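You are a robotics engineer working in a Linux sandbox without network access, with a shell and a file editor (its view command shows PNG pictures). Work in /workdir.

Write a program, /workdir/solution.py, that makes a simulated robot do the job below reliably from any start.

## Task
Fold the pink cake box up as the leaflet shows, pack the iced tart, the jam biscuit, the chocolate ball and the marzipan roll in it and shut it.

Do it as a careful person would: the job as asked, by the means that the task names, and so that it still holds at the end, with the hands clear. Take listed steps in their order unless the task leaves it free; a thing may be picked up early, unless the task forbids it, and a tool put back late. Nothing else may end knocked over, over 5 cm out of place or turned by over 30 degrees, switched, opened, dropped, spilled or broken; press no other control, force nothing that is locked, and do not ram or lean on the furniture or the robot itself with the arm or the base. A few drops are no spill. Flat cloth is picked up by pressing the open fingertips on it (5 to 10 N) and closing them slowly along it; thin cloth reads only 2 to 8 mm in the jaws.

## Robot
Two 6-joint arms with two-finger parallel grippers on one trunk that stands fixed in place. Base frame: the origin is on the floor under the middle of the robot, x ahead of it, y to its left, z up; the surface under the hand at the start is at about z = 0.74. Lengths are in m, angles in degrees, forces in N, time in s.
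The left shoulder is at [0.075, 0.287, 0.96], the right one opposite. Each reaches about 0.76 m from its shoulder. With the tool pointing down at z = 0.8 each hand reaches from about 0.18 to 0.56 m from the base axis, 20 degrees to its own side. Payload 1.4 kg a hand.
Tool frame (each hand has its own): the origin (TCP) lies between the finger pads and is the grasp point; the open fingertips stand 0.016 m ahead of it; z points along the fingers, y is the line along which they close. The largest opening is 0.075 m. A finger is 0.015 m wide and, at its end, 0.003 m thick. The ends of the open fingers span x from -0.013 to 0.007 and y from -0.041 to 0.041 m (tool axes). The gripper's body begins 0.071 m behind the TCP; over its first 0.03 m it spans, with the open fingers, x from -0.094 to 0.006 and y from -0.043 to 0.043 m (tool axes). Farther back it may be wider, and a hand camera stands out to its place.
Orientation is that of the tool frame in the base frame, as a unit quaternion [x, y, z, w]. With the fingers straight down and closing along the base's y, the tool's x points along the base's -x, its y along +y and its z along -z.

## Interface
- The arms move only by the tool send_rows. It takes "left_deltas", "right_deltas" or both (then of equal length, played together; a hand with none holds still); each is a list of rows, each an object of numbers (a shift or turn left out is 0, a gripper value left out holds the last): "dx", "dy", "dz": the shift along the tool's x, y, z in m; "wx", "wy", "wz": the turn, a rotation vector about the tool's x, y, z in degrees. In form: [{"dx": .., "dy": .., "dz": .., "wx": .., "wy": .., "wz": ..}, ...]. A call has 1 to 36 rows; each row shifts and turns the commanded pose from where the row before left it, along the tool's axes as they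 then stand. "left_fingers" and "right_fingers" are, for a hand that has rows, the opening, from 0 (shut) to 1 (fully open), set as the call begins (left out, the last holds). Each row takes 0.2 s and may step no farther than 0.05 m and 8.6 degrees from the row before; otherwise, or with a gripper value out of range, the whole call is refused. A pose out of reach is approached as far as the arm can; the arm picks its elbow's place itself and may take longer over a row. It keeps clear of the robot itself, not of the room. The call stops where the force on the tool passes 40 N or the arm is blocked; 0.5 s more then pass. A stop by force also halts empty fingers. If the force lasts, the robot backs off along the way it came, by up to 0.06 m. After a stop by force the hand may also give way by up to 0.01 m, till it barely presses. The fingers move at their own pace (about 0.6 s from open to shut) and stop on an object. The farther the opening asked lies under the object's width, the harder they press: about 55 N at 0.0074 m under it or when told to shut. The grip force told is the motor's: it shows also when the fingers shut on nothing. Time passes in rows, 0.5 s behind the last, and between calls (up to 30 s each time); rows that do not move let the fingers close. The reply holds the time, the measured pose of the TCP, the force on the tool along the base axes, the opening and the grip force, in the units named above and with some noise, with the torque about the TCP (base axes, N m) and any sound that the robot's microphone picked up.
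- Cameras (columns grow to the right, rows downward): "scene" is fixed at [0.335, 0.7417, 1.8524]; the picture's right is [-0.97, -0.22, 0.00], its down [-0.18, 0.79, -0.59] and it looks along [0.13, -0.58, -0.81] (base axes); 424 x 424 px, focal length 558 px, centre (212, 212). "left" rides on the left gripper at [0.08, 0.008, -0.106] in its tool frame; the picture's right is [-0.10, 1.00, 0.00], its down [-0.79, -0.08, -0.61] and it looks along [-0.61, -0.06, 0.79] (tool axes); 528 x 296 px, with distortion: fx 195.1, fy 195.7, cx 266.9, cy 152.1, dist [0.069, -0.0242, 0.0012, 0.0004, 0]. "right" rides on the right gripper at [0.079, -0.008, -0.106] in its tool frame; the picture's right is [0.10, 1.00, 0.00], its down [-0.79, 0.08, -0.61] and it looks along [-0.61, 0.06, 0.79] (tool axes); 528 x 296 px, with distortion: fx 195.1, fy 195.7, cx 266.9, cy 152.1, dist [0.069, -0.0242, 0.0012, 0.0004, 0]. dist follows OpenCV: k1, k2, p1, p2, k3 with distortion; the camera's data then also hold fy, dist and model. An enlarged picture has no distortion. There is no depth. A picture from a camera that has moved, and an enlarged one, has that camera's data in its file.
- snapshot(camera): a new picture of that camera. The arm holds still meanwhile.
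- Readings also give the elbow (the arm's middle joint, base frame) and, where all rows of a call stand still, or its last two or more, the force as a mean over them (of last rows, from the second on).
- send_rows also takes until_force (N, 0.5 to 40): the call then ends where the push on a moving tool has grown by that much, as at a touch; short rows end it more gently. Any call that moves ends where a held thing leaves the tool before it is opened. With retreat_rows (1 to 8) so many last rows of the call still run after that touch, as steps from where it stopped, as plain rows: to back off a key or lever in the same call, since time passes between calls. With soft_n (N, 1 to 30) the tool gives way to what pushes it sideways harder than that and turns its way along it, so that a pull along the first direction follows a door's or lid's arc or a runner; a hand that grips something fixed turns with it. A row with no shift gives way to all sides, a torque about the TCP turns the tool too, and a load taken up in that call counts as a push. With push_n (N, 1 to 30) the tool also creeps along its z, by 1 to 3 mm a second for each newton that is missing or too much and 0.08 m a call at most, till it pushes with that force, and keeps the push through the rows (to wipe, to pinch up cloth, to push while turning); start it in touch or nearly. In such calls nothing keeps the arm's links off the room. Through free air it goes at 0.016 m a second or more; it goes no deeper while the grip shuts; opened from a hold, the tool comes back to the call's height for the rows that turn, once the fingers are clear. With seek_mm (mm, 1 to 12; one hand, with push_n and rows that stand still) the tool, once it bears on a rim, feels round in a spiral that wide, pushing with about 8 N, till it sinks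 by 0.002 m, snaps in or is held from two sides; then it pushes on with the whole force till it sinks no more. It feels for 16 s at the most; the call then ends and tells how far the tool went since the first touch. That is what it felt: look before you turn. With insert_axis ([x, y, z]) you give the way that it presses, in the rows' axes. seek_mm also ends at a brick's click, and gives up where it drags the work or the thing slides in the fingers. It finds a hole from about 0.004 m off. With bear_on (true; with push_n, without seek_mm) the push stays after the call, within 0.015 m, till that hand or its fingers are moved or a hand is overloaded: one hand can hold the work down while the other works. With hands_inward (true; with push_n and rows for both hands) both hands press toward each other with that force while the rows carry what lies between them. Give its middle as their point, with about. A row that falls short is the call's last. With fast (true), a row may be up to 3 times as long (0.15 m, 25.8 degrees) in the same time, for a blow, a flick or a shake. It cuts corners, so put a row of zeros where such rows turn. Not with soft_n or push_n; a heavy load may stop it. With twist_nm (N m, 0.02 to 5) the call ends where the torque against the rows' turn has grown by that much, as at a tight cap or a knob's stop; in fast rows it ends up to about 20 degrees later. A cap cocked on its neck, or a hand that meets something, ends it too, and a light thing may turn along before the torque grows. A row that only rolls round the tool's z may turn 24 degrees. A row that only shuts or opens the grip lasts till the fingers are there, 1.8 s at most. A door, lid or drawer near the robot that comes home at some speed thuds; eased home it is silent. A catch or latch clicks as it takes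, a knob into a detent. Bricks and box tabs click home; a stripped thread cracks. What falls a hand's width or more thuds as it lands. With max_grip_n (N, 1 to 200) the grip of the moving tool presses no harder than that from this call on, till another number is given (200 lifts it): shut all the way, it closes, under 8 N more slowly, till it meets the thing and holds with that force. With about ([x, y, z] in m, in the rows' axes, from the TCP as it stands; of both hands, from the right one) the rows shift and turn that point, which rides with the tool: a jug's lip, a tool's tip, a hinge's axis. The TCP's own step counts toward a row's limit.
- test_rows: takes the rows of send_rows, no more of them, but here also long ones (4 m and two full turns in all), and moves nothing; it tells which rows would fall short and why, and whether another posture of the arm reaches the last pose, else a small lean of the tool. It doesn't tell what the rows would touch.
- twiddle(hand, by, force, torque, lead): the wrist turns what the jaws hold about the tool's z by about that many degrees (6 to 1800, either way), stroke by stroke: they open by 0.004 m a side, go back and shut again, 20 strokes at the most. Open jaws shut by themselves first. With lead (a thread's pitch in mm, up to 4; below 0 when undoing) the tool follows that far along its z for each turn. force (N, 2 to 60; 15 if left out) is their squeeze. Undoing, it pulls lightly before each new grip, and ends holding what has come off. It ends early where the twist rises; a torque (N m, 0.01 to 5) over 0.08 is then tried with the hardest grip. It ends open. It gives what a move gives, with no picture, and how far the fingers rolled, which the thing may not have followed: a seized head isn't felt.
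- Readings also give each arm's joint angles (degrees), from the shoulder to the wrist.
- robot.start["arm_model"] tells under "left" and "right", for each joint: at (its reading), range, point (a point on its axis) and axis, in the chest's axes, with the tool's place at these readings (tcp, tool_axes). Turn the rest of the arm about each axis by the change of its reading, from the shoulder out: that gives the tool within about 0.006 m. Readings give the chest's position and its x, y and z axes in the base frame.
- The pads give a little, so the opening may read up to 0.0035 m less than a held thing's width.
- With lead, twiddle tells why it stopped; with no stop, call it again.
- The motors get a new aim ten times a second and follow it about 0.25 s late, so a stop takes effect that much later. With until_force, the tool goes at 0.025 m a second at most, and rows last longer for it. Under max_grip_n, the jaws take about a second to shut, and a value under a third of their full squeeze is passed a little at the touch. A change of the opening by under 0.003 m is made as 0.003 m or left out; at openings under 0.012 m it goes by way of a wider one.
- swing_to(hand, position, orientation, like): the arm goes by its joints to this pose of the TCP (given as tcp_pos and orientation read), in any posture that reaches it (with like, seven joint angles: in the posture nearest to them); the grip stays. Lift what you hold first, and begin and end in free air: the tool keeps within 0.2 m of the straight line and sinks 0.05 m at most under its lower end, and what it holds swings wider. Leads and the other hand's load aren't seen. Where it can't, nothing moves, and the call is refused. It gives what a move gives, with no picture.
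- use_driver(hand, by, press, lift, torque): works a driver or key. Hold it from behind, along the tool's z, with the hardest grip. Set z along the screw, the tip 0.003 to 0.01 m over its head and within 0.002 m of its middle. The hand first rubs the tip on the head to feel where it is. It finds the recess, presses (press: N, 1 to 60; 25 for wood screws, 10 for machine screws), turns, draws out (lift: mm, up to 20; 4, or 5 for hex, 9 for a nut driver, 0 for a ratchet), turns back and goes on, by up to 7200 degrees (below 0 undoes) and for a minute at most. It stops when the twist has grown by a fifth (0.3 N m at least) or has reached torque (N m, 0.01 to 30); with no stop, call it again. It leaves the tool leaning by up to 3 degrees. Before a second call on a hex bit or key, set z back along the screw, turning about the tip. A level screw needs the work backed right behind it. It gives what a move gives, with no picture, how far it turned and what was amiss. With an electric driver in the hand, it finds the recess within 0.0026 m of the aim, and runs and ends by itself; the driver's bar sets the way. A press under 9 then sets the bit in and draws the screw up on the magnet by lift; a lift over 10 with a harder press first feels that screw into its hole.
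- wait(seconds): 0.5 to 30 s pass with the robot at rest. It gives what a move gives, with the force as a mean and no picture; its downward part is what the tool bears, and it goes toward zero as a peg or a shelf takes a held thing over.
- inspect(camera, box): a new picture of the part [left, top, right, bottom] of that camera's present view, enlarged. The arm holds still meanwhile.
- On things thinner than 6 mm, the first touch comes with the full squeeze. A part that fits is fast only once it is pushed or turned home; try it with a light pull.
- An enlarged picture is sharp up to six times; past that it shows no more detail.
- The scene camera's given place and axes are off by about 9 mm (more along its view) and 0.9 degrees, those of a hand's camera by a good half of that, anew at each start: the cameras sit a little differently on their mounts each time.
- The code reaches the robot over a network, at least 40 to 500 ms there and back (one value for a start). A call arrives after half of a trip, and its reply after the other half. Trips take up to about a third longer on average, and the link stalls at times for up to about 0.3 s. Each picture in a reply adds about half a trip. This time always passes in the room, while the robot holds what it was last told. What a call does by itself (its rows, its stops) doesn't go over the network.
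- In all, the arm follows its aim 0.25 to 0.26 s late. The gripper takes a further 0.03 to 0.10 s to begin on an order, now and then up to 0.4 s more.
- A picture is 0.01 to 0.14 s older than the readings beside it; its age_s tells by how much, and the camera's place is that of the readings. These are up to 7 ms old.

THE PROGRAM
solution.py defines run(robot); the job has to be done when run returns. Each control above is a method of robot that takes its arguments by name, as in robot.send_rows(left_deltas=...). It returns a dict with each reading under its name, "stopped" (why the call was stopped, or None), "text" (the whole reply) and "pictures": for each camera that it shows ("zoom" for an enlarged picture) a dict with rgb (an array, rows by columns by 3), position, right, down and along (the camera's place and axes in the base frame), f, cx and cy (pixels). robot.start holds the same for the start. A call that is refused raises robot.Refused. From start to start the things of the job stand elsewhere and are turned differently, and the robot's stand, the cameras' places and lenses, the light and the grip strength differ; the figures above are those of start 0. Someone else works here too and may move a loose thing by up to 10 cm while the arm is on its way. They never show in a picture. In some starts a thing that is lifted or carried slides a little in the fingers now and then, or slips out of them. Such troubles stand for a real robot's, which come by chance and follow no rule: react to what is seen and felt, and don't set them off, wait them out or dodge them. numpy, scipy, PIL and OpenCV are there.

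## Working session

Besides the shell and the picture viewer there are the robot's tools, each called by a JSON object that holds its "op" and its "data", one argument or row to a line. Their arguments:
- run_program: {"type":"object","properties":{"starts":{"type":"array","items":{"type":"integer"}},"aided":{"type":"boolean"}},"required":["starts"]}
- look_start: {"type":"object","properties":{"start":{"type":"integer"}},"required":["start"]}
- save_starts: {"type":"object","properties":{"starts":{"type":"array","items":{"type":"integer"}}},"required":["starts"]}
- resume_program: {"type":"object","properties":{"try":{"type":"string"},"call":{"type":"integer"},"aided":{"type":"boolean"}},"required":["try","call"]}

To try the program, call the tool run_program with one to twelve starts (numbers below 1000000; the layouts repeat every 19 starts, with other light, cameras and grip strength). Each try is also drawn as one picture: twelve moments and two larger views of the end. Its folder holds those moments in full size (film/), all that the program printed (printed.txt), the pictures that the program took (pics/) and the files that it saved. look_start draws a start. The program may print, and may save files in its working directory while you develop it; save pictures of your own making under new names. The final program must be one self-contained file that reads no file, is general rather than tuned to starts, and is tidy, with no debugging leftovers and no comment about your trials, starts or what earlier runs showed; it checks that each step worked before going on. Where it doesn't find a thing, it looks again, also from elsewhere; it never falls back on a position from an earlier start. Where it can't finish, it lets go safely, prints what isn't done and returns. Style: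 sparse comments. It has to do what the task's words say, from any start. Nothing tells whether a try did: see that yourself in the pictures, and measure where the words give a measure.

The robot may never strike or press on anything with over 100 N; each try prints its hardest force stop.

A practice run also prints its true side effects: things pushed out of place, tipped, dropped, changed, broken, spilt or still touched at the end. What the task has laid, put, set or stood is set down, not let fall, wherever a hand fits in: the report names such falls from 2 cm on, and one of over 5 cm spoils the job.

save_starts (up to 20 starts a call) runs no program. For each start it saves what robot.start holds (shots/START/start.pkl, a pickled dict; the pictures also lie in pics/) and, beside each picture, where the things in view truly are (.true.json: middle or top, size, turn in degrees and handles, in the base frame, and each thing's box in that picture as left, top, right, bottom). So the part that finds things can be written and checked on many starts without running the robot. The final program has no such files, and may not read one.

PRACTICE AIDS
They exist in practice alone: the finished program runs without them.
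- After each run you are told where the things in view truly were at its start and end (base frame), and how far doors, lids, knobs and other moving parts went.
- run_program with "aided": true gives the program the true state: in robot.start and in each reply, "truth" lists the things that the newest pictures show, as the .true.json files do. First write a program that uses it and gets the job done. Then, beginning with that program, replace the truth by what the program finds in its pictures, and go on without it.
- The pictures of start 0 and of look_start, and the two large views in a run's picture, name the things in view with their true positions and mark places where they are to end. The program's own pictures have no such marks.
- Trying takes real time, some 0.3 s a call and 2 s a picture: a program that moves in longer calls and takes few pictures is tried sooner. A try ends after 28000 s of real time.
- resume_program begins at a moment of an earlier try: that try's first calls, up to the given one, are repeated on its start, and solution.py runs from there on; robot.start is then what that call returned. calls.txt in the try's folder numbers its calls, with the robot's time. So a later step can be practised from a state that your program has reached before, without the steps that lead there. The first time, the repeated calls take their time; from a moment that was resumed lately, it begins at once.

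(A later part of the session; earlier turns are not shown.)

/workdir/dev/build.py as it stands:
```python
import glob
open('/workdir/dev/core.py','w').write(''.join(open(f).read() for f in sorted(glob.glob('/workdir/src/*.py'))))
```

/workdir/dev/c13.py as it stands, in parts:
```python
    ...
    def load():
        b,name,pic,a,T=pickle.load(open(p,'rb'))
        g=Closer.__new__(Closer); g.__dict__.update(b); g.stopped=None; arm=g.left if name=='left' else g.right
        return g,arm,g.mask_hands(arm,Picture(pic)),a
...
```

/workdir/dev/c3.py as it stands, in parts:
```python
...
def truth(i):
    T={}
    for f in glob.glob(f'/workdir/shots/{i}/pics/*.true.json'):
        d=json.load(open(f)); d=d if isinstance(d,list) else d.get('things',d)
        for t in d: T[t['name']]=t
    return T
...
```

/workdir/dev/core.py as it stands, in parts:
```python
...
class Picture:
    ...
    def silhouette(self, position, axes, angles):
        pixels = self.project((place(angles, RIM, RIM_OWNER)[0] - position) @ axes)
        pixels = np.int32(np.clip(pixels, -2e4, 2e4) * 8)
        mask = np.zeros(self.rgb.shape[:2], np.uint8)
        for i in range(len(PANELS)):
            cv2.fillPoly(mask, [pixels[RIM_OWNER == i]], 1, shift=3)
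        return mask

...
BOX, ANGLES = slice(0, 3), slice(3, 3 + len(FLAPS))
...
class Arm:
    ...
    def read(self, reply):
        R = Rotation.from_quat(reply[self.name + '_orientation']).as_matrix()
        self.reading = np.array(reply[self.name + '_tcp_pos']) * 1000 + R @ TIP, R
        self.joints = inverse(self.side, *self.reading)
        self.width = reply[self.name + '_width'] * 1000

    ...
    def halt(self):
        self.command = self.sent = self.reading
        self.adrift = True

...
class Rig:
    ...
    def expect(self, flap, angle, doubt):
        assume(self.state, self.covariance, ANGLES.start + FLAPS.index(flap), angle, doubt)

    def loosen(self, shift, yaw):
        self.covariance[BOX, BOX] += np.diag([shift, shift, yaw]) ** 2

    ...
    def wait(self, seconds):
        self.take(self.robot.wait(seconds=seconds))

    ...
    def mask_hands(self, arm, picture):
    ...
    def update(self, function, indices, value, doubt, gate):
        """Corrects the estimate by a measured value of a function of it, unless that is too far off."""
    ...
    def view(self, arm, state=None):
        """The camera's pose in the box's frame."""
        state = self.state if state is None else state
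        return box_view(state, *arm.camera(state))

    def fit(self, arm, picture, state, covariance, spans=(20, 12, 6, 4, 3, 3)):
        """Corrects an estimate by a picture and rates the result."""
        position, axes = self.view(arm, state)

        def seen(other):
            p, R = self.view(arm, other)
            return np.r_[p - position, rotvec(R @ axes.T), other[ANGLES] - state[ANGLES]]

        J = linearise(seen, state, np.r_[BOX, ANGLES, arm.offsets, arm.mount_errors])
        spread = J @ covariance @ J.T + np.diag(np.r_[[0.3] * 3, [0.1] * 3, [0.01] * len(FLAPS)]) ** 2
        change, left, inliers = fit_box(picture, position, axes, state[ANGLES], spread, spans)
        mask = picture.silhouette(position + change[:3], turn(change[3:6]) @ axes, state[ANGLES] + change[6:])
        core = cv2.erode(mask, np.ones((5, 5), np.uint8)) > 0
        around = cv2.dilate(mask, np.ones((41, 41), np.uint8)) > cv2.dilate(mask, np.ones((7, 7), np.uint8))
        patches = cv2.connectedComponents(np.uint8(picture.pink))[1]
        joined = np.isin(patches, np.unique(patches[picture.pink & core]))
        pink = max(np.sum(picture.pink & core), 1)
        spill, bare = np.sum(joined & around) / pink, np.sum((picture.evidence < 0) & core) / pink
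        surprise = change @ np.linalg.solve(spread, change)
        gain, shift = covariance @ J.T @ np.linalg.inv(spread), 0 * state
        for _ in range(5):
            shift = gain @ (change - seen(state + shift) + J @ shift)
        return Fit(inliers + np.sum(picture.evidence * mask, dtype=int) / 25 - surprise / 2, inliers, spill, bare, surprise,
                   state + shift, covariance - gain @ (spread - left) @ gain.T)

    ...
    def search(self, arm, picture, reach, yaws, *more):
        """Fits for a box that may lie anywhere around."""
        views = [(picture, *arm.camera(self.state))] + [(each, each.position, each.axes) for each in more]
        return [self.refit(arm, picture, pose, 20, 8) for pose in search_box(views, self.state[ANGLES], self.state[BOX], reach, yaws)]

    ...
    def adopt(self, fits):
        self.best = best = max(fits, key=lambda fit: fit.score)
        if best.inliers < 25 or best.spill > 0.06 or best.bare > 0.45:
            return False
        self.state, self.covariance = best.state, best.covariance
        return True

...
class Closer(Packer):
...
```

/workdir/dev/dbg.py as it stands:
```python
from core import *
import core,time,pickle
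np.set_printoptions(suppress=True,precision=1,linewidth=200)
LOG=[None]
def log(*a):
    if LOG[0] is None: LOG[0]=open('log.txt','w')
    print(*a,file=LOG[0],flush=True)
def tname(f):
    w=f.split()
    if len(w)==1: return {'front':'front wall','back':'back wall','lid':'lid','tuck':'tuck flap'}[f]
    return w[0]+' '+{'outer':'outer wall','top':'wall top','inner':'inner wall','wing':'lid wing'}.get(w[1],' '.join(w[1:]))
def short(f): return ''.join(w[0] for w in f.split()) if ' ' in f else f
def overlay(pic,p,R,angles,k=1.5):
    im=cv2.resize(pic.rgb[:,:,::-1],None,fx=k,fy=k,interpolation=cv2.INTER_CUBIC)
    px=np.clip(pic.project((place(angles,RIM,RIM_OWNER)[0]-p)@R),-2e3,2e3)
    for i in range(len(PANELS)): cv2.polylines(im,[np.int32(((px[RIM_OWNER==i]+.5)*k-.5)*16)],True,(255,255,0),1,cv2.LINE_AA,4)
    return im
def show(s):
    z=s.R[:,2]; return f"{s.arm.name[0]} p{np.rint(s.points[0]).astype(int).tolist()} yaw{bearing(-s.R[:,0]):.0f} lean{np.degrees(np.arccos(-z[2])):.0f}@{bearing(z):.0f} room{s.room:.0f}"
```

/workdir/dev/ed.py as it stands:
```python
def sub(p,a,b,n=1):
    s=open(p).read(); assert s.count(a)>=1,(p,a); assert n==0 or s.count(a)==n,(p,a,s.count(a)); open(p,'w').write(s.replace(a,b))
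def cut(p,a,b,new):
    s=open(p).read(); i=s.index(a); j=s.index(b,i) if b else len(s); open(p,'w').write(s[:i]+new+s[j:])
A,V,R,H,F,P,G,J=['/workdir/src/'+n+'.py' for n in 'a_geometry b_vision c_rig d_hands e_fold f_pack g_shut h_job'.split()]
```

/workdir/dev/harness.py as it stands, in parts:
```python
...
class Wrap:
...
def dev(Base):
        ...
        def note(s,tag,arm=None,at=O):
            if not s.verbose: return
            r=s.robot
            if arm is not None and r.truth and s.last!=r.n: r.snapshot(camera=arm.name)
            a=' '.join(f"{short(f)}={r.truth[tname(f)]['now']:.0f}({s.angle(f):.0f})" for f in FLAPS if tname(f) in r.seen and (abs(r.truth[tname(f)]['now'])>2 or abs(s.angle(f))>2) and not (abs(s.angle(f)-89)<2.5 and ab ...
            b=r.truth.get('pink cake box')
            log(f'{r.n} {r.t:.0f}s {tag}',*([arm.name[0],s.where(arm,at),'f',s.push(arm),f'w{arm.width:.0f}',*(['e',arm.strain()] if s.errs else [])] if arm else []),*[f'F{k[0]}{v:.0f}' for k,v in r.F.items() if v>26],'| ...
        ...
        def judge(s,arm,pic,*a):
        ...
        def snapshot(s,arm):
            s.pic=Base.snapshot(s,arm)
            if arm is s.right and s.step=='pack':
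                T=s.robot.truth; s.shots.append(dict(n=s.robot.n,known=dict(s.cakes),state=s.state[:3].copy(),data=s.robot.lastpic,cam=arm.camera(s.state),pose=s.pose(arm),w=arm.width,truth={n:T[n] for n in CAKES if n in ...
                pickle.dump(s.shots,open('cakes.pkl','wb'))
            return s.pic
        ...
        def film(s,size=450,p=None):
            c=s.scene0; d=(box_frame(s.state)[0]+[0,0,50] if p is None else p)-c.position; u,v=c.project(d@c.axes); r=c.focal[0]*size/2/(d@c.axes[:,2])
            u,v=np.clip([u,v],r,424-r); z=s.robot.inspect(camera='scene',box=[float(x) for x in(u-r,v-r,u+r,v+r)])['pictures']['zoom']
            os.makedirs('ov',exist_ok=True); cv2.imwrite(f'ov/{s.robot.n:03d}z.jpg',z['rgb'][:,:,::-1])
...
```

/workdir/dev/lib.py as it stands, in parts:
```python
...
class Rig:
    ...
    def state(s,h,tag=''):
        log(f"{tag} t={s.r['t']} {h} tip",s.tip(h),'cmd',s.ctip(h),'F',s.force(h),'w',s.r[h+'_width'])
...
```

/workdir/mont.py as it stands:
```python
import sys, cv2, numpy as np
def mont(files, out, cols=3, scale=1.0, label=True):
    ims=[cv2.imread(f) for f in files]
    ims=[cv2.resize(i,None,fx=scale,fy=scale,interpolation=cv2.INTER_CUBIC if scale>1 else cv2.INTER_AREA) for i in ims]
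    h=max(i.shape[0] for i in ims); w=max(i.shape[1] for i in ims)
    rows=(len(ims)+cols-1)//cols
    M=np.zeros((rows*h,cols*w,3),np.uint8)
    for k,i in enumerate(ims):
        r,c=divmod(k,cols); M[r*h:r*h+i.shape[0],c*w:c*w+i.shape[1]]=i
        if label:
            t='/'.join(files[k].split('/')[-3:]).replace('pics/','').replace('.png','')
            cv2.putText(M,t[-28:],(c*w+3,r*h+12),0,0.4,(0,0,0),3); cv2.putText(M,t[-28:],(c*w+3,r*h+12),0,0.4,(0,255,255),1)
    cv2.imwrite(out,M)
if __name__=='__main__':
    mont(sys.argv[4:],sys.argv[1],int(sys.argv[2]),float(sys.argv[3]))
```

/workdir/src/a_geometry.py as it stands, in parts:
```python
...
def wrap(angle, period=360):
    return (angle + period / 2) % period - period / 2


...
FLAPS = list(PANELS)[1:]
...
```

```bash
cd /workdir && python3 mont.py m.png 2 1 runs/091_start25023/ov/457.jpg runs/091_start25023/ov/459.jpg && cat src/b_vision.py | sed -n 1,175p; cat dev/c13.py
```

```text
# ---------------------------------------------------------------- pictures

class Picture:
    def __init__(self, data):
        self.rgb = np.asarray(data['rgb'])
        self.position = np.array(data['position']) * 1000
        self.axes = Rotation.from_matrix(np.c_[data['right'], data['down'], data['along']]).as_matrix()
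        self.focal = vec(data['f'], data.get('fy', data['f']))
        self.centre = vec(data['cx'], data['cy']) - 0.5
        self.distortion = np.array(data.get('dist', [0] * 5), float)
        self.smooth = cv2.GaussianBlur(self.rgb.astype(np.float32), (0, 0), 0.7)
        logs = np.log(self.smooth + 8)
        self.pinkness = 0.6 * logs[..., 0] + logs[..., 2] - 1.6 * logs[..., 1]
        self.brightness = self.smooth.max(2)
        self.dark = self.brightness < 0.45 * np.percentile(self.brightness, 75)
        reddish = (logs[..., 0] > logs[..., 1] + 0.15) & (self.brightness > 45)
        candidates = self.pinkness[reddish & (self.pinkness > 0.12) & (self.brightness > 90)]
        self.pinkness -= np.median(candidates) if len(candidates) > 500 else 0.25
        self.pink = cv2.morphologyEx(np.uint8(reddish & (self.pinkness > -0.11)), cv2.MORPH_OPEN, np.ones((3, 3))) > 0
        self.hidden = np.zeros(self.pink.shape, np.uint8)
        self.hide([], 0)

    def project(self, points):
        """Pixels of points given in the camera's axes."""
        xy = points[..., :2] / np.maximum(points[..., 2:], 2)
        r2 = np.minimum(np.sum(xy * xy, -1, keepdims=True), 3)
        k1, k2, p1, p2, _ = self.distortion
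        xy = xy * (1 + k1 * r2 + k2 * r2 * r2 + 2 * (xy @ [p2, p1])[..., None] * (r2 < 3)) + r2 * [p2, p1]
        return self.centre + self.focal * xy

    def hide(self, hulls, margin):
        """Marks where parts of the robot, given by points in the camera's axes, may cover things."""
        for hull in hulls:
            if hull[:, 2].max() > 20:
                outline = cv2.convexHull(np.int32(np.clip(self.project(hull), -1e4, 1e4)))
                cv2.fillConvexPoly(self.hidden, outline, 1)
                cv2.polylines(self.hidden, [outline], True, 1, 2 * margin)
        self.pink &= ~(self.dark & (self.hidden > 0))
        self.evidence = np.where(self.pink, 1, np.where(self.dark, 0, -1)).astype(np.int8)

    def rays(self, pixels):
        K = np.array([[self.focal[0], 0, self.centre[0]], [0, self.focal[1], self.centre[1]], [0, 0, 1]])
        xy = cv2.undistortPoints(np.asarray(pixels, float).reshape(-1, 1, 2), K, self.distortion).reshape(-1, 2)
        return np.c_[xy, np.ones(len(xy))]

    def holds(self, pixels, border=0):
        return np.all((pixels >= border) & (pixels <= np.array(self.rgb.shape[1::-1]) - 1 - border), -1)

    def lookup(self, image, pixels):
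        """The image's value at each pixel, 0 outside of it."""
        inside = self.holds(pixels)
        u, v = np.moveaxis(np.rint(pixels * inside[..., None]).astype(int), -1, 0)
        return image[v, u] * inside

    def silhouette(self, position, axes, angles):
        pixels = self.project((place(angles, RIM, RIM_OWNER)[0] - position) @ axes)
        pixels = np.int32(np.clip(pixels, -2e4, 2e4) * 8)
        mask = np.zeros(self.rgb.shape[:2], np.uint8)
        for i in range(len(PANELS)):
            cv2.fillPoly(mask, [pixels[RIM_OWNER == i]], 1, shift=3)
        return mask

    def agreement(self, position, axes, angles):
        return int(np.sum(self.evidence * self.silhouette(position, axes, angles)))

    def match_outline(self, position, axes, angles, span):
        """The rim points on the box's silhouette, with the pixel and normal of the pink edge nearest to each."""
        points, frames = place(angles, RIM + RIM_STEP / 2, RIM_OWNER)
        facing = np.sign(np.sum(frames[:, :, 2] * (position - points), 1))[:, None]
        points = points + facing * frames[:, :, 2] * CARD / 2
        pixels = self.project((points - position) @ axes)
        ahead = points + 0.2 * np.einsum('nij,nj->ni', frames, RIM_STEP)
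        normals = (self.project((ahead - position) @ axes) - pixels)[:, ::-1] * [-1, 1]
        normals /= np.linalg.norm(normals, axis=1, keepdims=True) + 1e-9
        mask = self.silhouette(position, axes, angles).astype(int)
        side = self.lookup(mask, pixels - 3.5 * normals) - self.lookup(mask, pixels + 3.5 * normals)
        use = np.flatnonzero((side != 0) & self.holds(pixels, 5) & ((points - position) @ axes[:, 2] > 40))
        pixels, normals = pixels[use], normals[use] * side[use, None]
        offsets = np.arange(-span - 3, span + 3.1, 0.5)
        where = np.moveaxis(pixels[:, None] + offsets[:, None] * normals[:, None], -1, 0)[::-1]
        pinkness = map_coordinates(self.pinkness, where, order=1, mode='nearest')
        brightness = map_coordinates(self.brightness, where, order=1, mode='nearest')
        slope = -2 * gaussian_filter1d(pinkness, 2, order=1, axis=1)
        hidden = map_coordinates(self.hidden, where, order=0, mode='nearest') > 0
        lit = np.roll(brightness, -6, 1) > 0.6 * np.roll(brightness, 6, 1)
        beyond = self.lookup(self.pink, np.moveaxis(where[::-1], 0, -1) + 7 * normals[:, None])
        usable = (lit | ~hidden) & (np.roll(pinkness, 6, 1) > -0.13) & (beyond == 0)
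        usable[:, :6] = usable[:, -6:] = False
        best = np.argmax(slope * usable * np.exp(-0.35 * (offsets / span) ** 2), 1).clip(1, len(offsets) - 2)
        rows = np.arange(len(use))
        a, b, c = (slope[rows, best + k] for k in (-1, 0, 1))
        shift = offsets[best] + np.clip(0.25 * (a - c) / np.minimum(a - 2 * b + c, -1e-9), -0.5, 0.5)
        found = (b > 0.035) & usable[rows, best]
        local = (RIM + RIM_STEP / 2 + facing * Z * CARD / 2)[use][found]
        return local, RIM_OWNER[use][found], (pixels + shift[:, None] * normals)[found], normals[found]

    def fingertips(self, expected):
        """The pixels where the flanks of the two open fingers meet, or None against a busy background."""
        grey = cv2.GaussianBlur(self.rgb.astype(np.float32).max(2), (0, 0), 0.5)
        tips = []
        for u0, v0 in np.rint(expected).astype(int):
            patch = grey[v0 - 22:v0 + 45, u0 - 35:u0 + 36]
            finger, ground = np.percentile(patch[-12:], 10), np.median(patch[:15])
            labels = cv2.connectedComponents(np.uint8(patch < finger + 0.45 * (ground - finger)))[1]
            if not labels[-1].any():
                return None
            blob = labels == np.bincount(labels[-1][labels[-1] > 0]).argmax()
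            top = np.flatnonzero(blob.any(1))[0]
            if not 2 <= top <= 42:
                return None
            rows, flanks = np.arange(top + 4, top + 20), []
            for row in rows:
                columns = np.flatnonzero(blob[row])
                if columns[0] < 5 or columns[-1] > 65:
                    return None
                for column, way in ((columns[0], -1), (columns[-1], 1)):
                    profile = patch[row, column + way * np.arange(-2, 5)]
                    low, high = min(profile[:3].min(), patch[row, columns].min() + 15), profile[-2:].mean()
                    below = np.flatnonzero(profile[:-1] < (low + high) / 2)
                    if len(below) == 0 or high - low < 25:
                        return None
                    k = below[-1]
                    part = ((low + high) / 2 - profile[k]) / max(profile[k + 1] - profile[k], 1e-3)
                    flanks.append(column + way * (k - 2 + part))
            flanks = np.reshape(flanks, (-1, 2))
            slopes, starts = np.polyfit(rows, flanks, 1)
            if np.std(rows[:, None] * slopes + starts - flanks, 0).max() > 0.5:
                return None
            row = (7 - (starts[1] - starts[0])) / (slopes[1] - slopes[0])
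            tips.append((u0 - 35 + np.mean(slopes * row + starts), v0 - 22 + row))
        return np.array(tips)


def fit_box(picture, position, axes, angles, covariance, spans):
    """Corrects the camera's pose in the box's frame and the flaps' angles, whose joint covariance is given.
    Returns the correction, its covariance and how many rim points agree with it."""
    prior = np.linalg.inv(covariance)
    change, information, inliers = np.zeros(len(prior)), prior, 0
    for span in spans:
        p, R, a = position + change[:3], turn(change[3:6]) @ axes, angles + change[6:]
        local, owners, pixels, normals = picture.match_outline(p, R, a, span)
        if len(local) < 12:
            return change, np.linalg.inv(information), 0

        def misfit(d):
            points = place(angles + d[6:], local, owners)[0] - position - d[:3]
            return np.sum((picture.project(points @ turn(d[3:6]) @ axes) - pixels) * normals, 1)

        error = misfit(change)
        J = np.array([(misfit(change + 0.01 * e) - error) / 0.01 for e in np.eye(len(prior))]).T
        error, origin = error - J @ change, change
        for k in range(10):
            weights = 0.4 / (1 + ((error + J @ change) / max(0.8, span / 3 * 0.75 ** k)) ** 2)
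            information = J.T @ (J * weights[:, None]) + prior
            change = -np.linalg.solve(information, J.T @ (weights * error))
        inliers = int(np.sum(np.abs(misfit(change)) < 1.3))
        if span <= 6 and np.abs(J @ (change - origin)).max() < 0.5:
            break
    return change, np.linalg.inv(information), inliers


def search_box(views, angles, centre, reach, yaws):
    """The box poses (x, y, yaw) around centre that best cover the pink in views of (picture, position, axes)."""
    points = place(angles, FACE, FACE_OWNER)[0]
    shifts = np.mgrid[-reach:reach + 1:12, -reach:reach + 1:12, 0:1].reshape(3, -1).T + vec(*centre[:2], TABLE)
    best = []
    for yaw in yaws:
        score = 0
        for picture, position, axes in views:
            worth = cv2.GaussianBlur(np.where(picture.evidence < 0, -2, picture.evidence).astype(np.float32), (0, 0), 3)
            seen = np.float32((shifts - position) @ axes)[:, None] + np.float32(points @ rot(Z, yaw).T @ axes)
            area = (np.linalg.norm(position - shifts.mean(0)) / np.maximum(seen[..., 2], 80)) ** 2
            score = score + np.sum(picture.lookup(worth, picture.project(seen)) * area, 1)
        best.append((score.max(), *shifts[score.argmax(), :2], yaw))
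    best = np.array(best)
from harness import *
import sys,glob
from multiprocessing import Pool
cv2.setNumThreads(1)
def one(a):
    i,p=a; rng=np.random.default_rng(i)
    def load():
        b,name,pic,a,T=pickle.load(open(p,'rb'))
        g=Closer.__new__(Closer); g.__dict__.update(b); g.stopped=None; arm=g.left if name=='left' else g.right
        return g,arm,g.mask_hands(arm,Picture(pic)),a
    g,arm,pic,a=load()
    if not g.judge(arm,pic,*a): return None
    ref=g.view(arm); b0=g.best
    g,arm,pic,a=load(); d=rng.uniform(20,100); g.state[:2]+=d*heading(rng.uniform(0,360))[:2]; g.state[2]+=rng.uniform(-15,15)
    ok=g.judge(arm,pic,*a); v=g.view(arm); b=g.best
    return p,d,ok,np.linalg.norm(v[0]-ref[0]),np.linalg.norm(rotvec(v[1]@ref[1].T)),b[:5],b0[:5]
if __name__=='__main__':
    fs=sorted(glob.glob('/workdir/runs/085_start*/ov/*.pkl')); fs=fs[::max(1,len(fs)//int(sys.argv[1]))]
    with Pool(int(sys.argv[2])) as P: r=[x for x in P.map(one,list(enumerate(fs))) if x]
    pickle.dump(r,open('c13.pkl','wb'))
    good=[x for x in r if x[2] and x[3]<10]; bad=[x for x in r if x[2] and x[3]>=10]
    print(len(r),'good',len(good),'rejected',sum(not x[2] for x in r),'wrong',len(bad))
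    for x in bad[:25]: print(x[0][14:],'%.0f err %.0f %.0f'%(x[1],x[3],x[4]),[round(float(k),3) for k in x[5]],[round(float(k),3) for k in x[6]])
```

View /workdir/m.png

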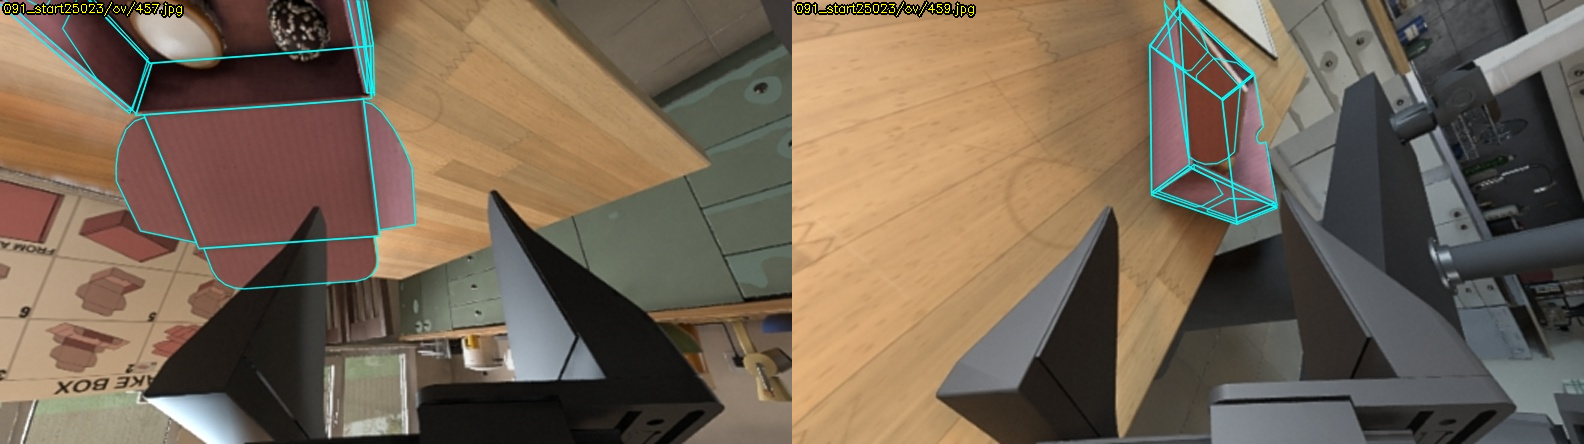

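```bash
cd /workdir/dev && cat > c14.py <<'E'
from harness import *
import sys,glob
from multiprocessing import Pool
cv2.setNumThreads(1)
def one(p):
    b,name,pic,a,T=pickle.load(open(p,'rb'))
    g=Closer.__new__(Closer); g.__dict__.update(b); g.stopped=None; arm=g.left if name=='left' else g.right
    pic=g.mask_hands(arm,Picture(pic)); g.judge(arm,pic,*a); f=g.best
    m=pic.silhouette(*g.view(arm,f.state),f.state[ANGLES]); core=cv2.erode(m,np.ones((5,5),np.uint8))>0
    ring=(cv2.dilate(m,np.ones((61,61),np.uint8))>cv2.dilate(m,np.ones((9,9),np.uint8)))&~pic.dark
    logs=np.log(pic.smooth+8); red=logs[...,0]-logs[...,1]
    bare=core&(pic.evidence<0)
    q=lambda im,k: np.round(np.percentile(im[k],[20,50,80]),2) if k.sum()>20 else None
    return p[14:],f.inliers,round(f.spill,3),round(f.bare,2),round(f.surprise),q(pic.pinkness,bare),q(pic.pinkness,ring),q(red,bare),q(red,ring),q(red,core&pic.pink)
if __name__=='__main__':
    fs=sorted(glob.glob('/workdir/runs/086_start*/ov/*.pkl')+glob.glob('/workdir/runs/091_start*/ov/*.pkl'))
    with Pool(4) as P: r=P.map(one,fs)
    pickle.dump(r,open('c14.pkl','wb'))
    print(len(r),np.percentile([x[3] for x in r],[50,90,97,99]))
    for x in sorted(r,key=lambda x:-x[3])[:22]: print(*x)
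E
nproc; time python3 c14.py
```

```text
2
1043 [0.  0.1 0.2 0.2]
091_start25023/ov/459.pkl 284 0.0 0.62 4 [-0.2 -0.1 -0.1] [-0.5 -0.4 -0.3] [0.4 0.6 0.6] [-0.   0.2  0.2] [0.3 0.3 0.4]
091_start25023/ov/473.pkl 293 0.0 0.61 7 [-0.1 -0.1 -0.1] [-0.5 -0.4 -0.3] [0.5 0.6 0.6] [-0.   0.2  0.2] [0.3 0.3 0.4]
091_start25023/ov/487.pkl 288 0.0 0.6 11 [-0.1 -0.1 -0.1] [-0.5 -0.4 -0.3] [0.5 0.6 0.6] [-0.   0.2  0.2] [0.3 0.3 0.4]
086_start8010/ov/504.pkl 325 0.0 0.35 6 [-0.5 -0.3 -0.2] [-0.5 -0.4 -0.4] [0.1 0.2 0.4] [0.2 0.3 0.3] [0.3 0.4 0.5]
086_start9018/ov/493.pkl 283 0.0 0.3 5 [-0.5 -0.3 -0.2] [-0.5 -0.4 -0.4] [0.1 0.2 0.4] [0.1 0.2 0.3] [0.3 0.4 0.5]
091_start25023/ov/443.pkl 203 0.0 0.29 6 [-0.2 -0.2 -0.2] [-0.4 -0.4 -0.2] [-0. -0.  0.] [-0.   0.2  0.3] [0.4 0.5 0.5]
086_start3039/ov/519.pkl 178 0.0 0.27 6 [-0.4 -0.2 -0.2] [-0.4 -0.4 -0.3] [0.  0.  0.2] [0.  0.2 0.3] [0.4 0.5 0.5]
086_start1007/ov/462.pkl 306 0.0 0.23 4 [-0.6 -0.3 -0.2] [-0.5 -0.4 -0.3] [0.1 0.2 0.3] [0.  0.3 0.3] [0.4 0.4 0.5]
086_start5025/ov/476.pkl 293 0.0 0.22 7 [-0.5 -0.3 -0.2] [-0.5 -0.4 -0.3] [0.1 0.3 0.3] [0.1 0.3 0.3] [0.4 0.4 0.5]
086_start6031/ov/545.pkl 207 0.0 0.21 3 [-0.6 -0.3 -0.2] [-0.5 -0.5 -0.4] [0.2 0.3 0.4] [0.3 0.4 0.4] [0.5 0.5 0.6]
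086_start7040/ov/549.pkl 184 0.0 0.21 4 [-0.6 -0.3 -0.2] [-0.5 -0.5 -0.4] [0.2 0.3 0.4] [0.3 0.3 0.4] [0.4 0.5 0.5]
086_start8010/ov/583.pkl 211 0.0 0.21 5 [-0.6 -0.3 -0.2] [-0.5 -0.5 -0.4] [0.1 0.3 0.4] [0.3 0.3 0.3] [0.4 0.5 0.5]
086_start9018/ov/570.pkl 178 0.0 0.21 12 [-0.5 -0.3 -0.2] [-0.4 -0.4 -0.3] [0.2 0.3 0.4] [0.3 0.3 0.4] [0.5 0.5 0.6]
086_start7040/ov/535.pkl 234 0.0 0.2 9 [-0.6 -0.3 -0.2] [-0.5 -0.4 -0.3] [0.2 0.3 0.4] [0.1 0.3 0.3] [0.4 0.4 0.5]
091_start23019/ov/463.pkl 315 0.0 0.2 7 [-0.5 -0.3 -0.2] [-0.5 -0.4 -0.3] [0.1 0.3 0.4] [0.1 0.3 0.4] [0.4 0.4 0.5]
091_start4007/ov/537.pkl 193 0.0 0.2 2 [-0.6 -0.3 -0.2] [-0.5 -0.4 -0.4] [0.1 0.3 0.4] [0.3 0.4 0.4] [0.4 0.5 0.5]
086_start10027/ov/535.pkl 195 0.0 0.19 3 [-0.6 -0.3 -0.2] [-0.4 -0.4 -0.4] [0.1 0.2 0.4] [0.3 0.3 0.3] [0.4 0.5 0.5]
086_start2019/ov/433.pkl 299 0.0 0.19 15 [-0.6 -0.3 -0.2] [-0.5 -0.4 -0.3] [0.2 0.3 0.4] [0.1 0.3 0.4] [0.4 0.4 0.5]
086_start3039/ov/535.pkl 311 0.0 0.19 5 [-0.5 -0.3 -0.2] [-0.5 -0.4 -0.3] [0.1 0.3 0.4] [0.1 0.3 0.3] [0.4 0.4 0.5]
086_start3039/ov/623.pkl 366 0.0 0.19 8 [-0.2 -0.2 -0.2] [-0.4 -0.4 -0.4] [0.  0.  0.1] [0.2 0.3 0.3] [0.3 0.3 0.4]
086_start7040/ov/470.pkl 289 0.0 0.19 4 [-0.6 -0.3 -0.2] [-0.5 -0.4 -0.3] [0.1 0.3 0.4] [0.2 0.3 0.4] [0.4 0.5 0.5]
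086_start8010/ov/581.pkl 241 0.0 0.19 5 [-0.6 -0.3 -0.2] [-0.4 -0.3 -0.2] [0.1 0.3 0.3] [0.  0.2 0.3] [0.4 0.4 0.5]
real	1m15.129s
user	2m22.048s
sys	0m5.845s
```

```bash
cd /workdir && python3 - <<'E'
import sys; sys.path.insert(0,'dev')
from ed import *
sub(R,"""        spill, bare = np.sum(joined & around) / pink, np.sum((picture.evidence < 0) & core) / pink
""","""        spill, bare = np.sum(joined & around) / pink, np.sum((picture.pinkness < -0.2) & ~picture.dark & core) / pink
""")
sub(R,"best.bare > 0.45","best.bare > 0.5")
E
cat >> dev/harness.py <<'E'
def borrow(robot,ck):
    """a job with the calibration of another run on the same start, and the box as it truly is"""
    g=dev(Closer)(robot,ck); g.shots=[]; r=g.robot; r.n=0; g.wait(0.5)
    for a in g.arms: a.halt(); a.drag=0*a.drag; a.sag=0*a.sag; a.adrift=False
    for c in('scene','left','right'): r.snapshot(camera=c)
    b=r.truth['pink cake box']; g.state[BOX]=b['centre'][0]*1e3,b['centre'][1]*1e3,wrap(b['yaw']+90); g.loosen(4,2)
    for f in FLAPS:
        if tname(f) in r.truth: g.expect(f,r.truth[tname(f)]['now'],2)
    return g
E
python3 dev/build.py; cat > solution.py <<'E'
import sys; sys.path.insert(0,'/workdir/dev')
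from harness import *
@guard
def run(robot):
    g=borrow(robot,'/workdir/runs/091_start25023/ck_fold_left_ears.pkl')
    g.note('now',g.right); g.note('now',g.left); g.film(250)
    log({k:v['now'] for k,v in g.robot.truth.items() if 'now' in v})
    for a in g.arms: cv2.imwrite(f'ov/{a.name}.jpg',g.robot.lastpics[a.name]['rgb'][:,:,::-1])
E
sed -n '/ck fold_left_ears/,/ck fold_right_side/p' runs/091_start25023/log.txt | tail -14 | cut -c1-210; sed -n 25,75p src/a_geometry.py
```

```text
252 400s up r [  1.8 -77.1  73.7] f [ 0.1  0.5 -1. ] w56 | front=85(87) lbe=85(89) ro=80(2) rt=48(28) ri=7(3) rfe=88(86) rbe=87(86) | [376 227   2]  [366 233   3]
255 408s rest r [  -0.2 -205.2   81.2] f [-0. -0.  0.] w56 | front=85(87) back=61(60) lbe=85(89) ro=44(42) rt=32(29) ri=4(8) | [376 227   2]  [366 232   3]
262 418s ear gripped l [42.2 87.3 36.6] f [-0.1  0.1  0.3] w1 | back=61(61) lid=-40(-41) lbe=90(85) lw=34(35) ro=44(43) rt=32(30) ri=4(9) rfe=85(86) | [376 225   2]  [369 232   2]
265 424s ear down l [27.5 88.4 29.5] f [ 1.8 -0.1 -3.2] w1 | front=85(87) back=86(87) lbe=88(85) lw=34(35) ro=44(43) rt=32(30) ri=4(9) rfe=85(86) | [381 225   4] tilt2 [369 232   2]
  look#267 r ok=True shift 14 n211 sp0.004 bare0.06 su16 0.0s ri=4(11)
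269 430s behind r [  -9.5 -187.5   54.2] f [ 0.1 -0.4  0.5] w54 | front=85(88) back=86(86) lbe=88(85) lw=34(35) ro=44(40) rt=32(33) ri=4(11) rfe=85(86) | [382 224   5] tilt2 [371 230   6]
272 434s 115 r [  -7.1 -100.7   68.1] f [ 0.1  0.7 -0.4] w54 | back=86(86) lbe=97(85) lw=34(35) ro=74(40) rt=38(33) ri=5(11) rfe=87(86) | [368 234  -4] tilt2 [371 230   6]
275 437s 180 r [ -1.9 -67.3  53.5] f [-0.5 -0.1 -1.2] w48 | back=86(86) lbe=98(85) lw=34(35) ro=90(40) rt=61(33) ri=11(11) rfe=90(86) | [367 236  -5] tilt2 [371 230   6]
279 442s stroked r [ -9.  -76.4  21.3] f [-1.1 -1.8 -0.7] w26 | back=86(86) lbe=97(85) lw=34(35) ro=89(40) rt=100(33) ri=62(11) rfe=90(86) | [364 235  -5] tilt1 [371 230   6]
282 445s squeezed r [ -1.4 -79.7  22.1] f [-1.6 -2.4 -0. ] w14 | back=86(86) lbe=94(85) lw=34(35) ro=89(40) rt=92(33) ri=74(11) rfe=89(86) | [367 230  -2] tilt1 [371 230   6]
284 446s hard r [  1.9 -82.7  21. ] f [-1.  -0.9 -1.5] w6 | back=86(86) lbe=92(85) lw=34(35) ro=90(40) rt=75(33) ri=106(11) rfe=90(86) | [369 228   0]  [371 230   6]
  # 286 ['heard: click, click']
287 452s slid r [ -0.3 -82.6   5.8] f [ -1.2  -0.3 -12.3] w7 | back=86(86) lbe=92(85) lw=34(35) ro=90(40) rt=90(33) ri=91(11) rfe=90(86) | [368 228   1]  [371 230   6]
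== ck fold_right_side call 289 t 454.4

def unit(v):
    return np.asarray(v, float) / np.linalg.norm(v)


def turn(rotvec):
    return cv2.Rodrigues(np.radians(np.asarray(rotvec, float)))[0]


def rot(axis, angle):
    return turn(unit(axis) * angle)


def rotvec(R):
    return np.degrees(Rotation.from_matrix(R).as_rotvec())


def heading(angle):
    return rot(Z, angle) @ X


def bearing(v):
    return np.degrees(np.arctan2(v[1], v[0]))


def wrap(angle, period=360):
    return (angle + period / 2) % period - period / 2


# ---------------------------------------------------------------- arm kinematics; a pose is (fingertips, tool axes)

TIP = vec(0, 0, 16)
JOINT_RANGE = np.array([[-148, 173], [-88, 118], [32, 175], [-88, 88], [2, 178], [-118, 118]], float)
JOINT_STIFFNESS = vec(80, 80, 80, 10, 10, 10) * 1000
JOINT_DRAG = vec(0.1, 0.35, 0.28, 0.17, 0.17, 0.17)
UPPER_ARM, FOREARM, ELBOW_BEND, REACH = 264.0, 252.3, np.radians(13.77), 507.0


def shoulder(side):
    return vec(60, 300 * side, 960)


def inverse(side, tip, R, reach=np.inf):
    wrist = tip - 43.8 * R[:, 0] - 182.4 * R[:, 2] - shoulder(side)
    out = heading(bearing(wrist))
    z = R[:, 2]
    pitch = np.arctan2(z @ out, z[2]) % (2 * np.pi)
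    r, h = wrist @ out - 20 - 74 * np.sin(pitch), wrist[2] - 74 * np.cos(pitch)
    r = min(r, np.sqrt(reach ** 2 - h * h))
    c = (r * r + h * h - UPPER_ARM ** 2 - FOREARM ** 2) / (2 * UPPER_ARM * FOREARM)
    elbow = np.arccos(np.clip(c, -1, 1))
```

{"op": "resume_program", "data": {
  "try": "090_start25023",
  "call": 244,
  "aided": true
}}

```text
start 25023: the program ran to its end; ended at 456 s after 7 calls; force stops 0; side effects: cakebox left back ear is still touched; cakebox right side is still touched; cakebox right inner is still touched; picture: runs/092_start25023/film.png
truly, at the start (base frame, m): pink cake box middle [0.407, 0.15, 0.741], turned -84.0 degrees; iced tart middle [0.486, -0.153, 0.756], turned -41.0 degrees; pink cake box inside top [0.411, 0.15, 0.742], turned -84.0 degrees; jam biscuit middle [0.558, -0.216, 0.756], turned -41.0 degrees; chocolate ball middle [0.407, -0.244, 0.759], turned -41.0 degrees; marzipan roll middle [0.48, -0.307, 0.756], turned -35.0 degrees; cake sheet middle [0.483, -0.23, 0.744], turned -41.0 degrees; pink cake box front wall middle [0.323, 0.141, 0.741], turned to 0.0 degrees (shut 90.0, open 0.0); pink cake box right front ear middle [0.337, 0.028, 0.741], turned to -0.0 degrees (shut 90.0, open 0.0); pink cake box right inner wall middle [0.426, -0.022, 0.741], turned to 0.0 degrees (shut 90.0, open 0.0); pink cake box right wall top middle [0.423, 0.005, 0.741], turned to 0.0 degrees (shut 90.0, open 0.0); pink cake box left front ear middle [0.312, 0.254, 0.741], turned to -0.0 degrees (shut 90.0, open 0.0); pink cake box right outer wall middle [0.42, 0.034, 0.741], turned to -0.0 degrees (shut 90.0, open 0.0); pink cake box left outer wall middle [0.394, 0.266, 0.741], turned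 to -0.0 degrees (shut 90.0, open 0.0); pink cake box left wall top middle [0.391, 0.294, 0.741], turned to 0.0 degrees (shut 90.0, open 0.0); pink cake box back wall middle [0.491, 0.159, 0.741], turned to -0.0 degrees (shut 90.0, open 0.0)
truly, at the end (base frame, m): pink cake box middle [0.372, 0.233, 0.741], turned -90.0 degrees; iced tart middle [0.486, -0.153, 0.756], turned -41.0 degrees; pink cake box inside top [0.376, 0.233, 0.742], turned -90.0 degrees; jam biscuit middle [0.558, -0.216, 0.756], turned -41.0 degrees; marzipan roll middle [0.48, -0.307, 0.756], turned -35.0 degrees; pink cake box right wall top middle [0.372, 0.145, 0.794], turned to 76.0 degrees (shut 90.0, open 0.0); pink cake box left back ear middle [0.407, 0.321, 0.767], turned to 91.7 degrees (shut 90.0, open 0.0); pink cake box right inner wall middle [0.372, 0.147, 0.769], turned to 104.3 degrees (shut 90.0, open 0.0); pink cake box right outer wall middle [0.372, 0.143, 0.767], turned to 89.6 degrees (shut 90.0, open 0.0); pink cake box right back ear middle [0.407, 0.145, 0.767], turned to 89.5 degrees (shut 90.0, open 0.0); pink cake box right front ear middle [0.336, 0.145, 0.768], turned to 89.5 degrees (shut 90.0, open 0.0); pink cake box left outer wall middle [0.373, 0.35, 0.741], turned to 0.9 degrees (shut 90.0, open 0.0); pink cake box left front ear middle [0.337, 0.324, 0.768], turned to 85.1 degrees (shut 90.0, open 0.0); pink cake box left wall top middle [0.373, 0.379, 0.742], turned to 0.0 degrees (shut 90.0, open 0.0); pink cake box left inner wall middle [0.373, 0.407, 0.742], turned to -0.0 degrees (shut 90.0, open 0.0); pink cake box back wall middle [0.433, 0.233, 0.767], turned to 85.9 degrees (shut 90.0, open 0.0)
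truly, parts that move: pink cake box front wall turns from 90 (shut) to 0 (open) degrees: 0 at the start, 0 to 144.6 on the way, 82.5 at the end; pink cake box right front ear turns from 90 (shut) to 0 (open) degrees: -0 at the start, -8 to 138.7 on the way, 89.5 at the end; pink cake box right inner wall turns from 90 (shut) to 0 (open) degrees: 0 at the start, 0 to 107.4 on the way, 104.3 at the end; pink cake box right wall top turns from 90 (shut) to 0 (open) degrees: 0 at the start, -0.1 to 81.9 on the way, 76 at the end; pink cake box left front ear turns from 90 (shut) to 0 (open) degrees: -0 at the start, -8 to 146.3 on the way, 85.1 at the end; pink cake box right outer wall turns from 90 (shut) to 0 (open) degrees: -0 at the start, -0.2 to 90 on the way, 89.6 at the end; pink cake box left outer wall turns from 90 (shut) to 0 (open) degrees: -0 at the start, -0 to 1.3 on the way, 0.9 at the end; pink cake box left wall top turns from 90 (shut) to 0 (open) degrees: 0 at the start, 0 to 0.1 on the way, 0 at the end
```

```bash
cd /workdir && cat runs/092_start25023/log.txt | cut -c1-600; ls runs/092_start25023/ov; python3 mont.py m.png 3 1 runs/092_start25023/ov/*.jpg; sed -n 108,185p src/a_geometry.py
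```

```text
5 455s now r [  9.4 -78.4  24.9] f [0. 0. 0.] w6 | back=86(86) lfe=85(85) lbe=92(92) rt=76(76) ri=104(104) | [372 233   0]  [372 233   0]
6 455s now l [19.  97.  26.6] f [0. 0. 0.] w1 | back=86(86) lfe=85(85) lbe=92(92) rt=76(76) ri=104(104) | [372 233   0]  [372 233   0]
{'front wall': 77.2, 'right front ear': 89.5, 'right inner wall': 104.3, 'right wall top': 76.0, 'left front ear': 85.1, 'right outer wall': 89.6, 'left outer wall': 0.9, 'left wall top': 0.0, 'back wall': 85.9, 'left inner wall': -0.0, 'left back ear': 91.7, 'right back ear': 89.5, 'left lid wing': 34.0, 'lid': -39.6, 'tuck flap': 0.3, 'right lid wing': 0.2}
007z.jpg
left.jpg
right.jpg
def jacobian(side, joints):
    tip, _, points, axes = links(side, joints)
    return np.c_[np.cross(axes, tip - points), axes].T


def within_reach(side, tip, R):
    """The pose, drawn in toward the shoulder and turned as far as the joints' ranges call for."""
    return forward(side, np.clip(inverse(side, tip, R, 504), JOINT_RANGE[:, 0] + 2, JOINT_RANGE[:, 1] - 2))


def joint_margin(joints):
    return min(np.min(joints - JOINT_RANGE[:, 0]), np.min(JOINT_RANGE[:, 1] - joints))


HAND_BALLS = np.array([[-50, 0, -155], [-80, 54, -84], [-80, -54, -84], [85, 0, -134], [15, 0, -120],
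                       [-12, 55, -55], [-12, -55, -55], [0, 30, -10], [0, -30, -10]], float)
BALL_RADII = vec(50, 20, 20, 36, 22, 28, 24, 22, 14, 14, 14, 8, 12, 12, 8, 8)


def arm_balls(side, joints):
    """The centres of balls that cover the arm from the elbow on."""
    tip, R, (_, _, elbow, wrist, hub, _), axes = links(side, joints)
    motor = 75 * side * axes[4]
    return np.r_[np.linspace(elbow, wrist, 4), [(wrist + hub) / 2 + motor, hub + motor, hub], tip + HAND_BALLS @ R.T]


def hand_hulls(opening):
    """The corners of the two fingers and of the gripper's body, in the tool's axes from the fingertips."""
    finger = np.array([[4, 0, 0], [-4, 3, 0], *product((7, -70), (0, 27), (-86,))]) + opening / 2 * Y
    return finger, finger * [1, -1, 1], np.array(list(product((7, -94), (-50, 50), (-86, -110))))


def hand_distance(points, opening):
    """How far points, given in the tool's axes from the fingertips, are from the fingers, gripper and camera."""
    x, y, height = points[:, 0], np.abs(points[:, 1]), -points[:, 2]
    fingers = np.max([x - 7, 0.6 * (-x - 7 - 1.4 * height), opening / 2 - y, y - opening / 2 - 2.5 - 0.3 * height,
                      -height, height - 63], 0)
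    body = np.max([x - 7, -x - 94, y - 40 - 0.27 * opening, 63 - height], 0)
    return np.min([fingers, body, np.linalg.norm(points - [80, 0, -130], axis=1) - 30], 0)


# ---------------------------------------------------------------- the box; x points to the lid, y to the left

CARD = 1.5
HALF_DEPTH, HALF_WIDTH, HEIGHT = 58.5, 90.8, 52.0
EAR = [(60, 88.5), (60, 138.5), (64.5, 142.5), (93, 142.5), (106.5, 118), (109, 88.5)]
WING = [(112.5, 82.4), (114.5, 91), (120, 100), (133, 112), (146, 120), (158, 125.5), (202.5, 125.5), (217.5, 82.4)]


def mirrored(half):
    return half + [(x, -y) for x, y in half[::-1]]


def scaled(outline, sx, sy):
    return [(x * sx, y * sy) for x, y in outline]


# Each panel: its parent, a point on its crease, the crease's axis and its outline on the flat blank.
PANELS = {
    'floor': (None, O, X, mirrored([(-58.5, 90.8), (58.5, 90.8)])),
    'front': ('floor', -58.5 * X, Y, mirrored([(-100.2, 3), (-103, 7.4), (-110.5, 10.5), (-110.5, 88.5), (-58.5, 88.5)])),
    'back': ('floor', 58.5 * X, -Y, mirrored([(58.5, 88.5), (110.7, 88.5)])),
    'lid': ('back', 110.7 * X, -Y, mirrored([(110.7, 82.4), (223.5, 82.4)])),
    'tuck': ('lid', 223.5 * X, -Y, mirrored([(223.5, 78), (247, 78), (256, 76), (263, 71), (267.5, 64), (269.5, 55)])),
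}
for _name, _s in (('left', 1), ('right', -1)):
    for _part, _parent, _y, _outline in (
            ('outer', 'floor', 90.8, [(-58.5, 90.8), (-58.5, 142.8), (58.5, 142.8), (58.5, 90.8)]),
            ('top', _name + ' outer', 142.8, [(-55.5, 142.8), (-55.5, 147.6), (55.5, 147.6), (55.5, 142.8)]),
            ('inner', _name + ' top', 147.6, [(-55.5, 147.6), (-52.7, 197.2), (52.7, 197.2), (55.5, 147.6)]),
            ('front ear', 'front', 88.5, scaled(EAR, -1, 1)),
            ('back ear', 'back', 88.5, EAR),
            ('wing', 'lid', 82.4, WING)):
        PANELS[f'{_name} {_part}'] = (_parent, _y * _s * Y, _s * X, scaled(_outline, 1, _s))
FLAPS = list(PANELS)[1:]


def panel_frames(angles):
```

View /workdir/m.png

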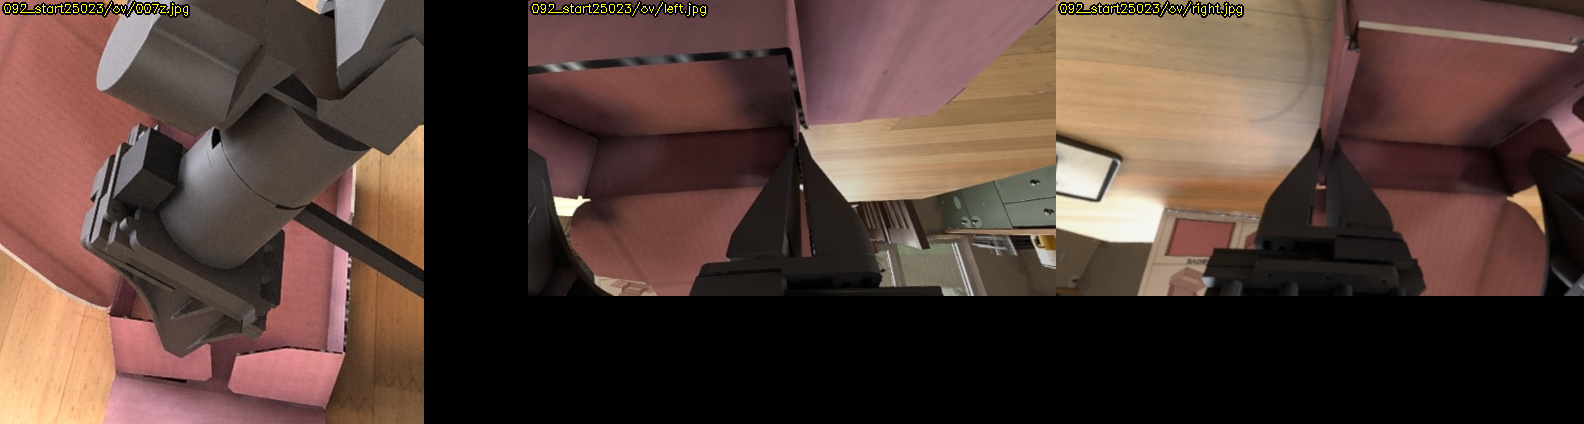

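```bash
cd /workdir && for d in runs/085_* runs/086_* runs/091_*; do python3 - $d <<'E'
import sys,re
L=open(sys.argv[1]+'/log.txt').read().split('\n'); out=[]; on=False
for i,l in enumerate(L):
    if 'ck fold_back' in l: on=True
    if 'ck fold_left_side' in l: break
    m=re.match(r'\d+ \d+s (.*?) [lr] \[',l)
    if on and m:
        f=re.search(r'front=(\d+)',l); t=m.group(1)
        if t=='stood': out.append('| stood u%s f%s'%(re.search(r'\[\s*([-\d.]+)',l).group(1),re.search(r'f \[\s*([-\d.]+)',l).group(1)))
        if f and (not out or out[-1]!=f.group(1)): out.append(f.group(1))
        if t=='slid': out.append('S')
print(sys.argv[1][5:],*out)
E
done
```

```text
085_start1 86 80 | stood u-66.4 f2.2 92 86 84 S 87 S
085_start12 86 79 80 | stood u-64.5 f2.2 92 87 86 S S 87 88 S
085_start13 86 80 | stood u-63. f1.7 92 86 S 87 88 S
085_start15 86 78 80 | stood u-65.6 f2.1 92 86 84 S 87 S
085_start16 86 80 79 80 | stood u-65.4 f1.9 92 86 S 87 S 87 88 S
085_start18 85 70 69 76 66 64 83 110 95
085_start2 86 79 80 | stood u-65.8 f2.2 92 86 S S S 87 S
085_start3 86 78 81 | stood u-64.5 f2.2 92 86 S 87 88 S
085_start4 86 79 80 | stood u-64.1 f1.8 92 86 85 S S 87 88 S
085_start5 86 79 82 81 | stood u-65.2 f2.3 92 87 85 S 87 S
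085_start6 86 77 79 | stood u-65.4 f2.3 92 86 S S S 87 88 S
085_start7 86 79 82 | stood u-66. f2.2 92 87 86 S 87 S
086_start10027 86 79 82 | stood u-63.9 f2.3 92 87 86 S S S
086_start1007 86 79 80 | stood u-63.1 f1.9 92 86 85 S S 87 S
086_start11036 86 79 78 | stood u-65.5 f1.9 92 86 85 S S S S S S 85 | stood u-65. f2.9 91 86 | stood u-62.7 f2.1 86
086_start12049
086_start2019 79 84 83 | stood u-68.4 f2.4 92 87 84 S 87 S
086_start3039 85 90 85 103 85 75 86 82 | stood u-70.5 f2.8 92 86 82 S S
086_start4007 86 78 81 | stood u-64.5 f2. 92 85 S 87
086_start5025 86 78 82 | stood u-66.3 f2.3 92 86 83 S 87 S S
086_start6031 86 78 81 | stood u-67.1 f2.1 92 86 85 S S S 87 88 S
086_start7040 79 81 | stood u-65.6 f2.2 92 87 86 S 87 S
086_start8010 87 79 80 | stood u-63.9 f2.4 92 87 S 87 88 S
086_start9018 86 80 | stood u-63.5 f1.8 92 86 S S 87 S
091_start23019 86 78 81 | stood u-64.7 f1.6 92 86 S S 87 S
091_start25023 86 77 81 | stood u-64.5 f2.2 92 86 85 S 87 88 S
091_start4007 87 80 82 81 | stood u-64.9 f2.3 92 87 86 S S
```

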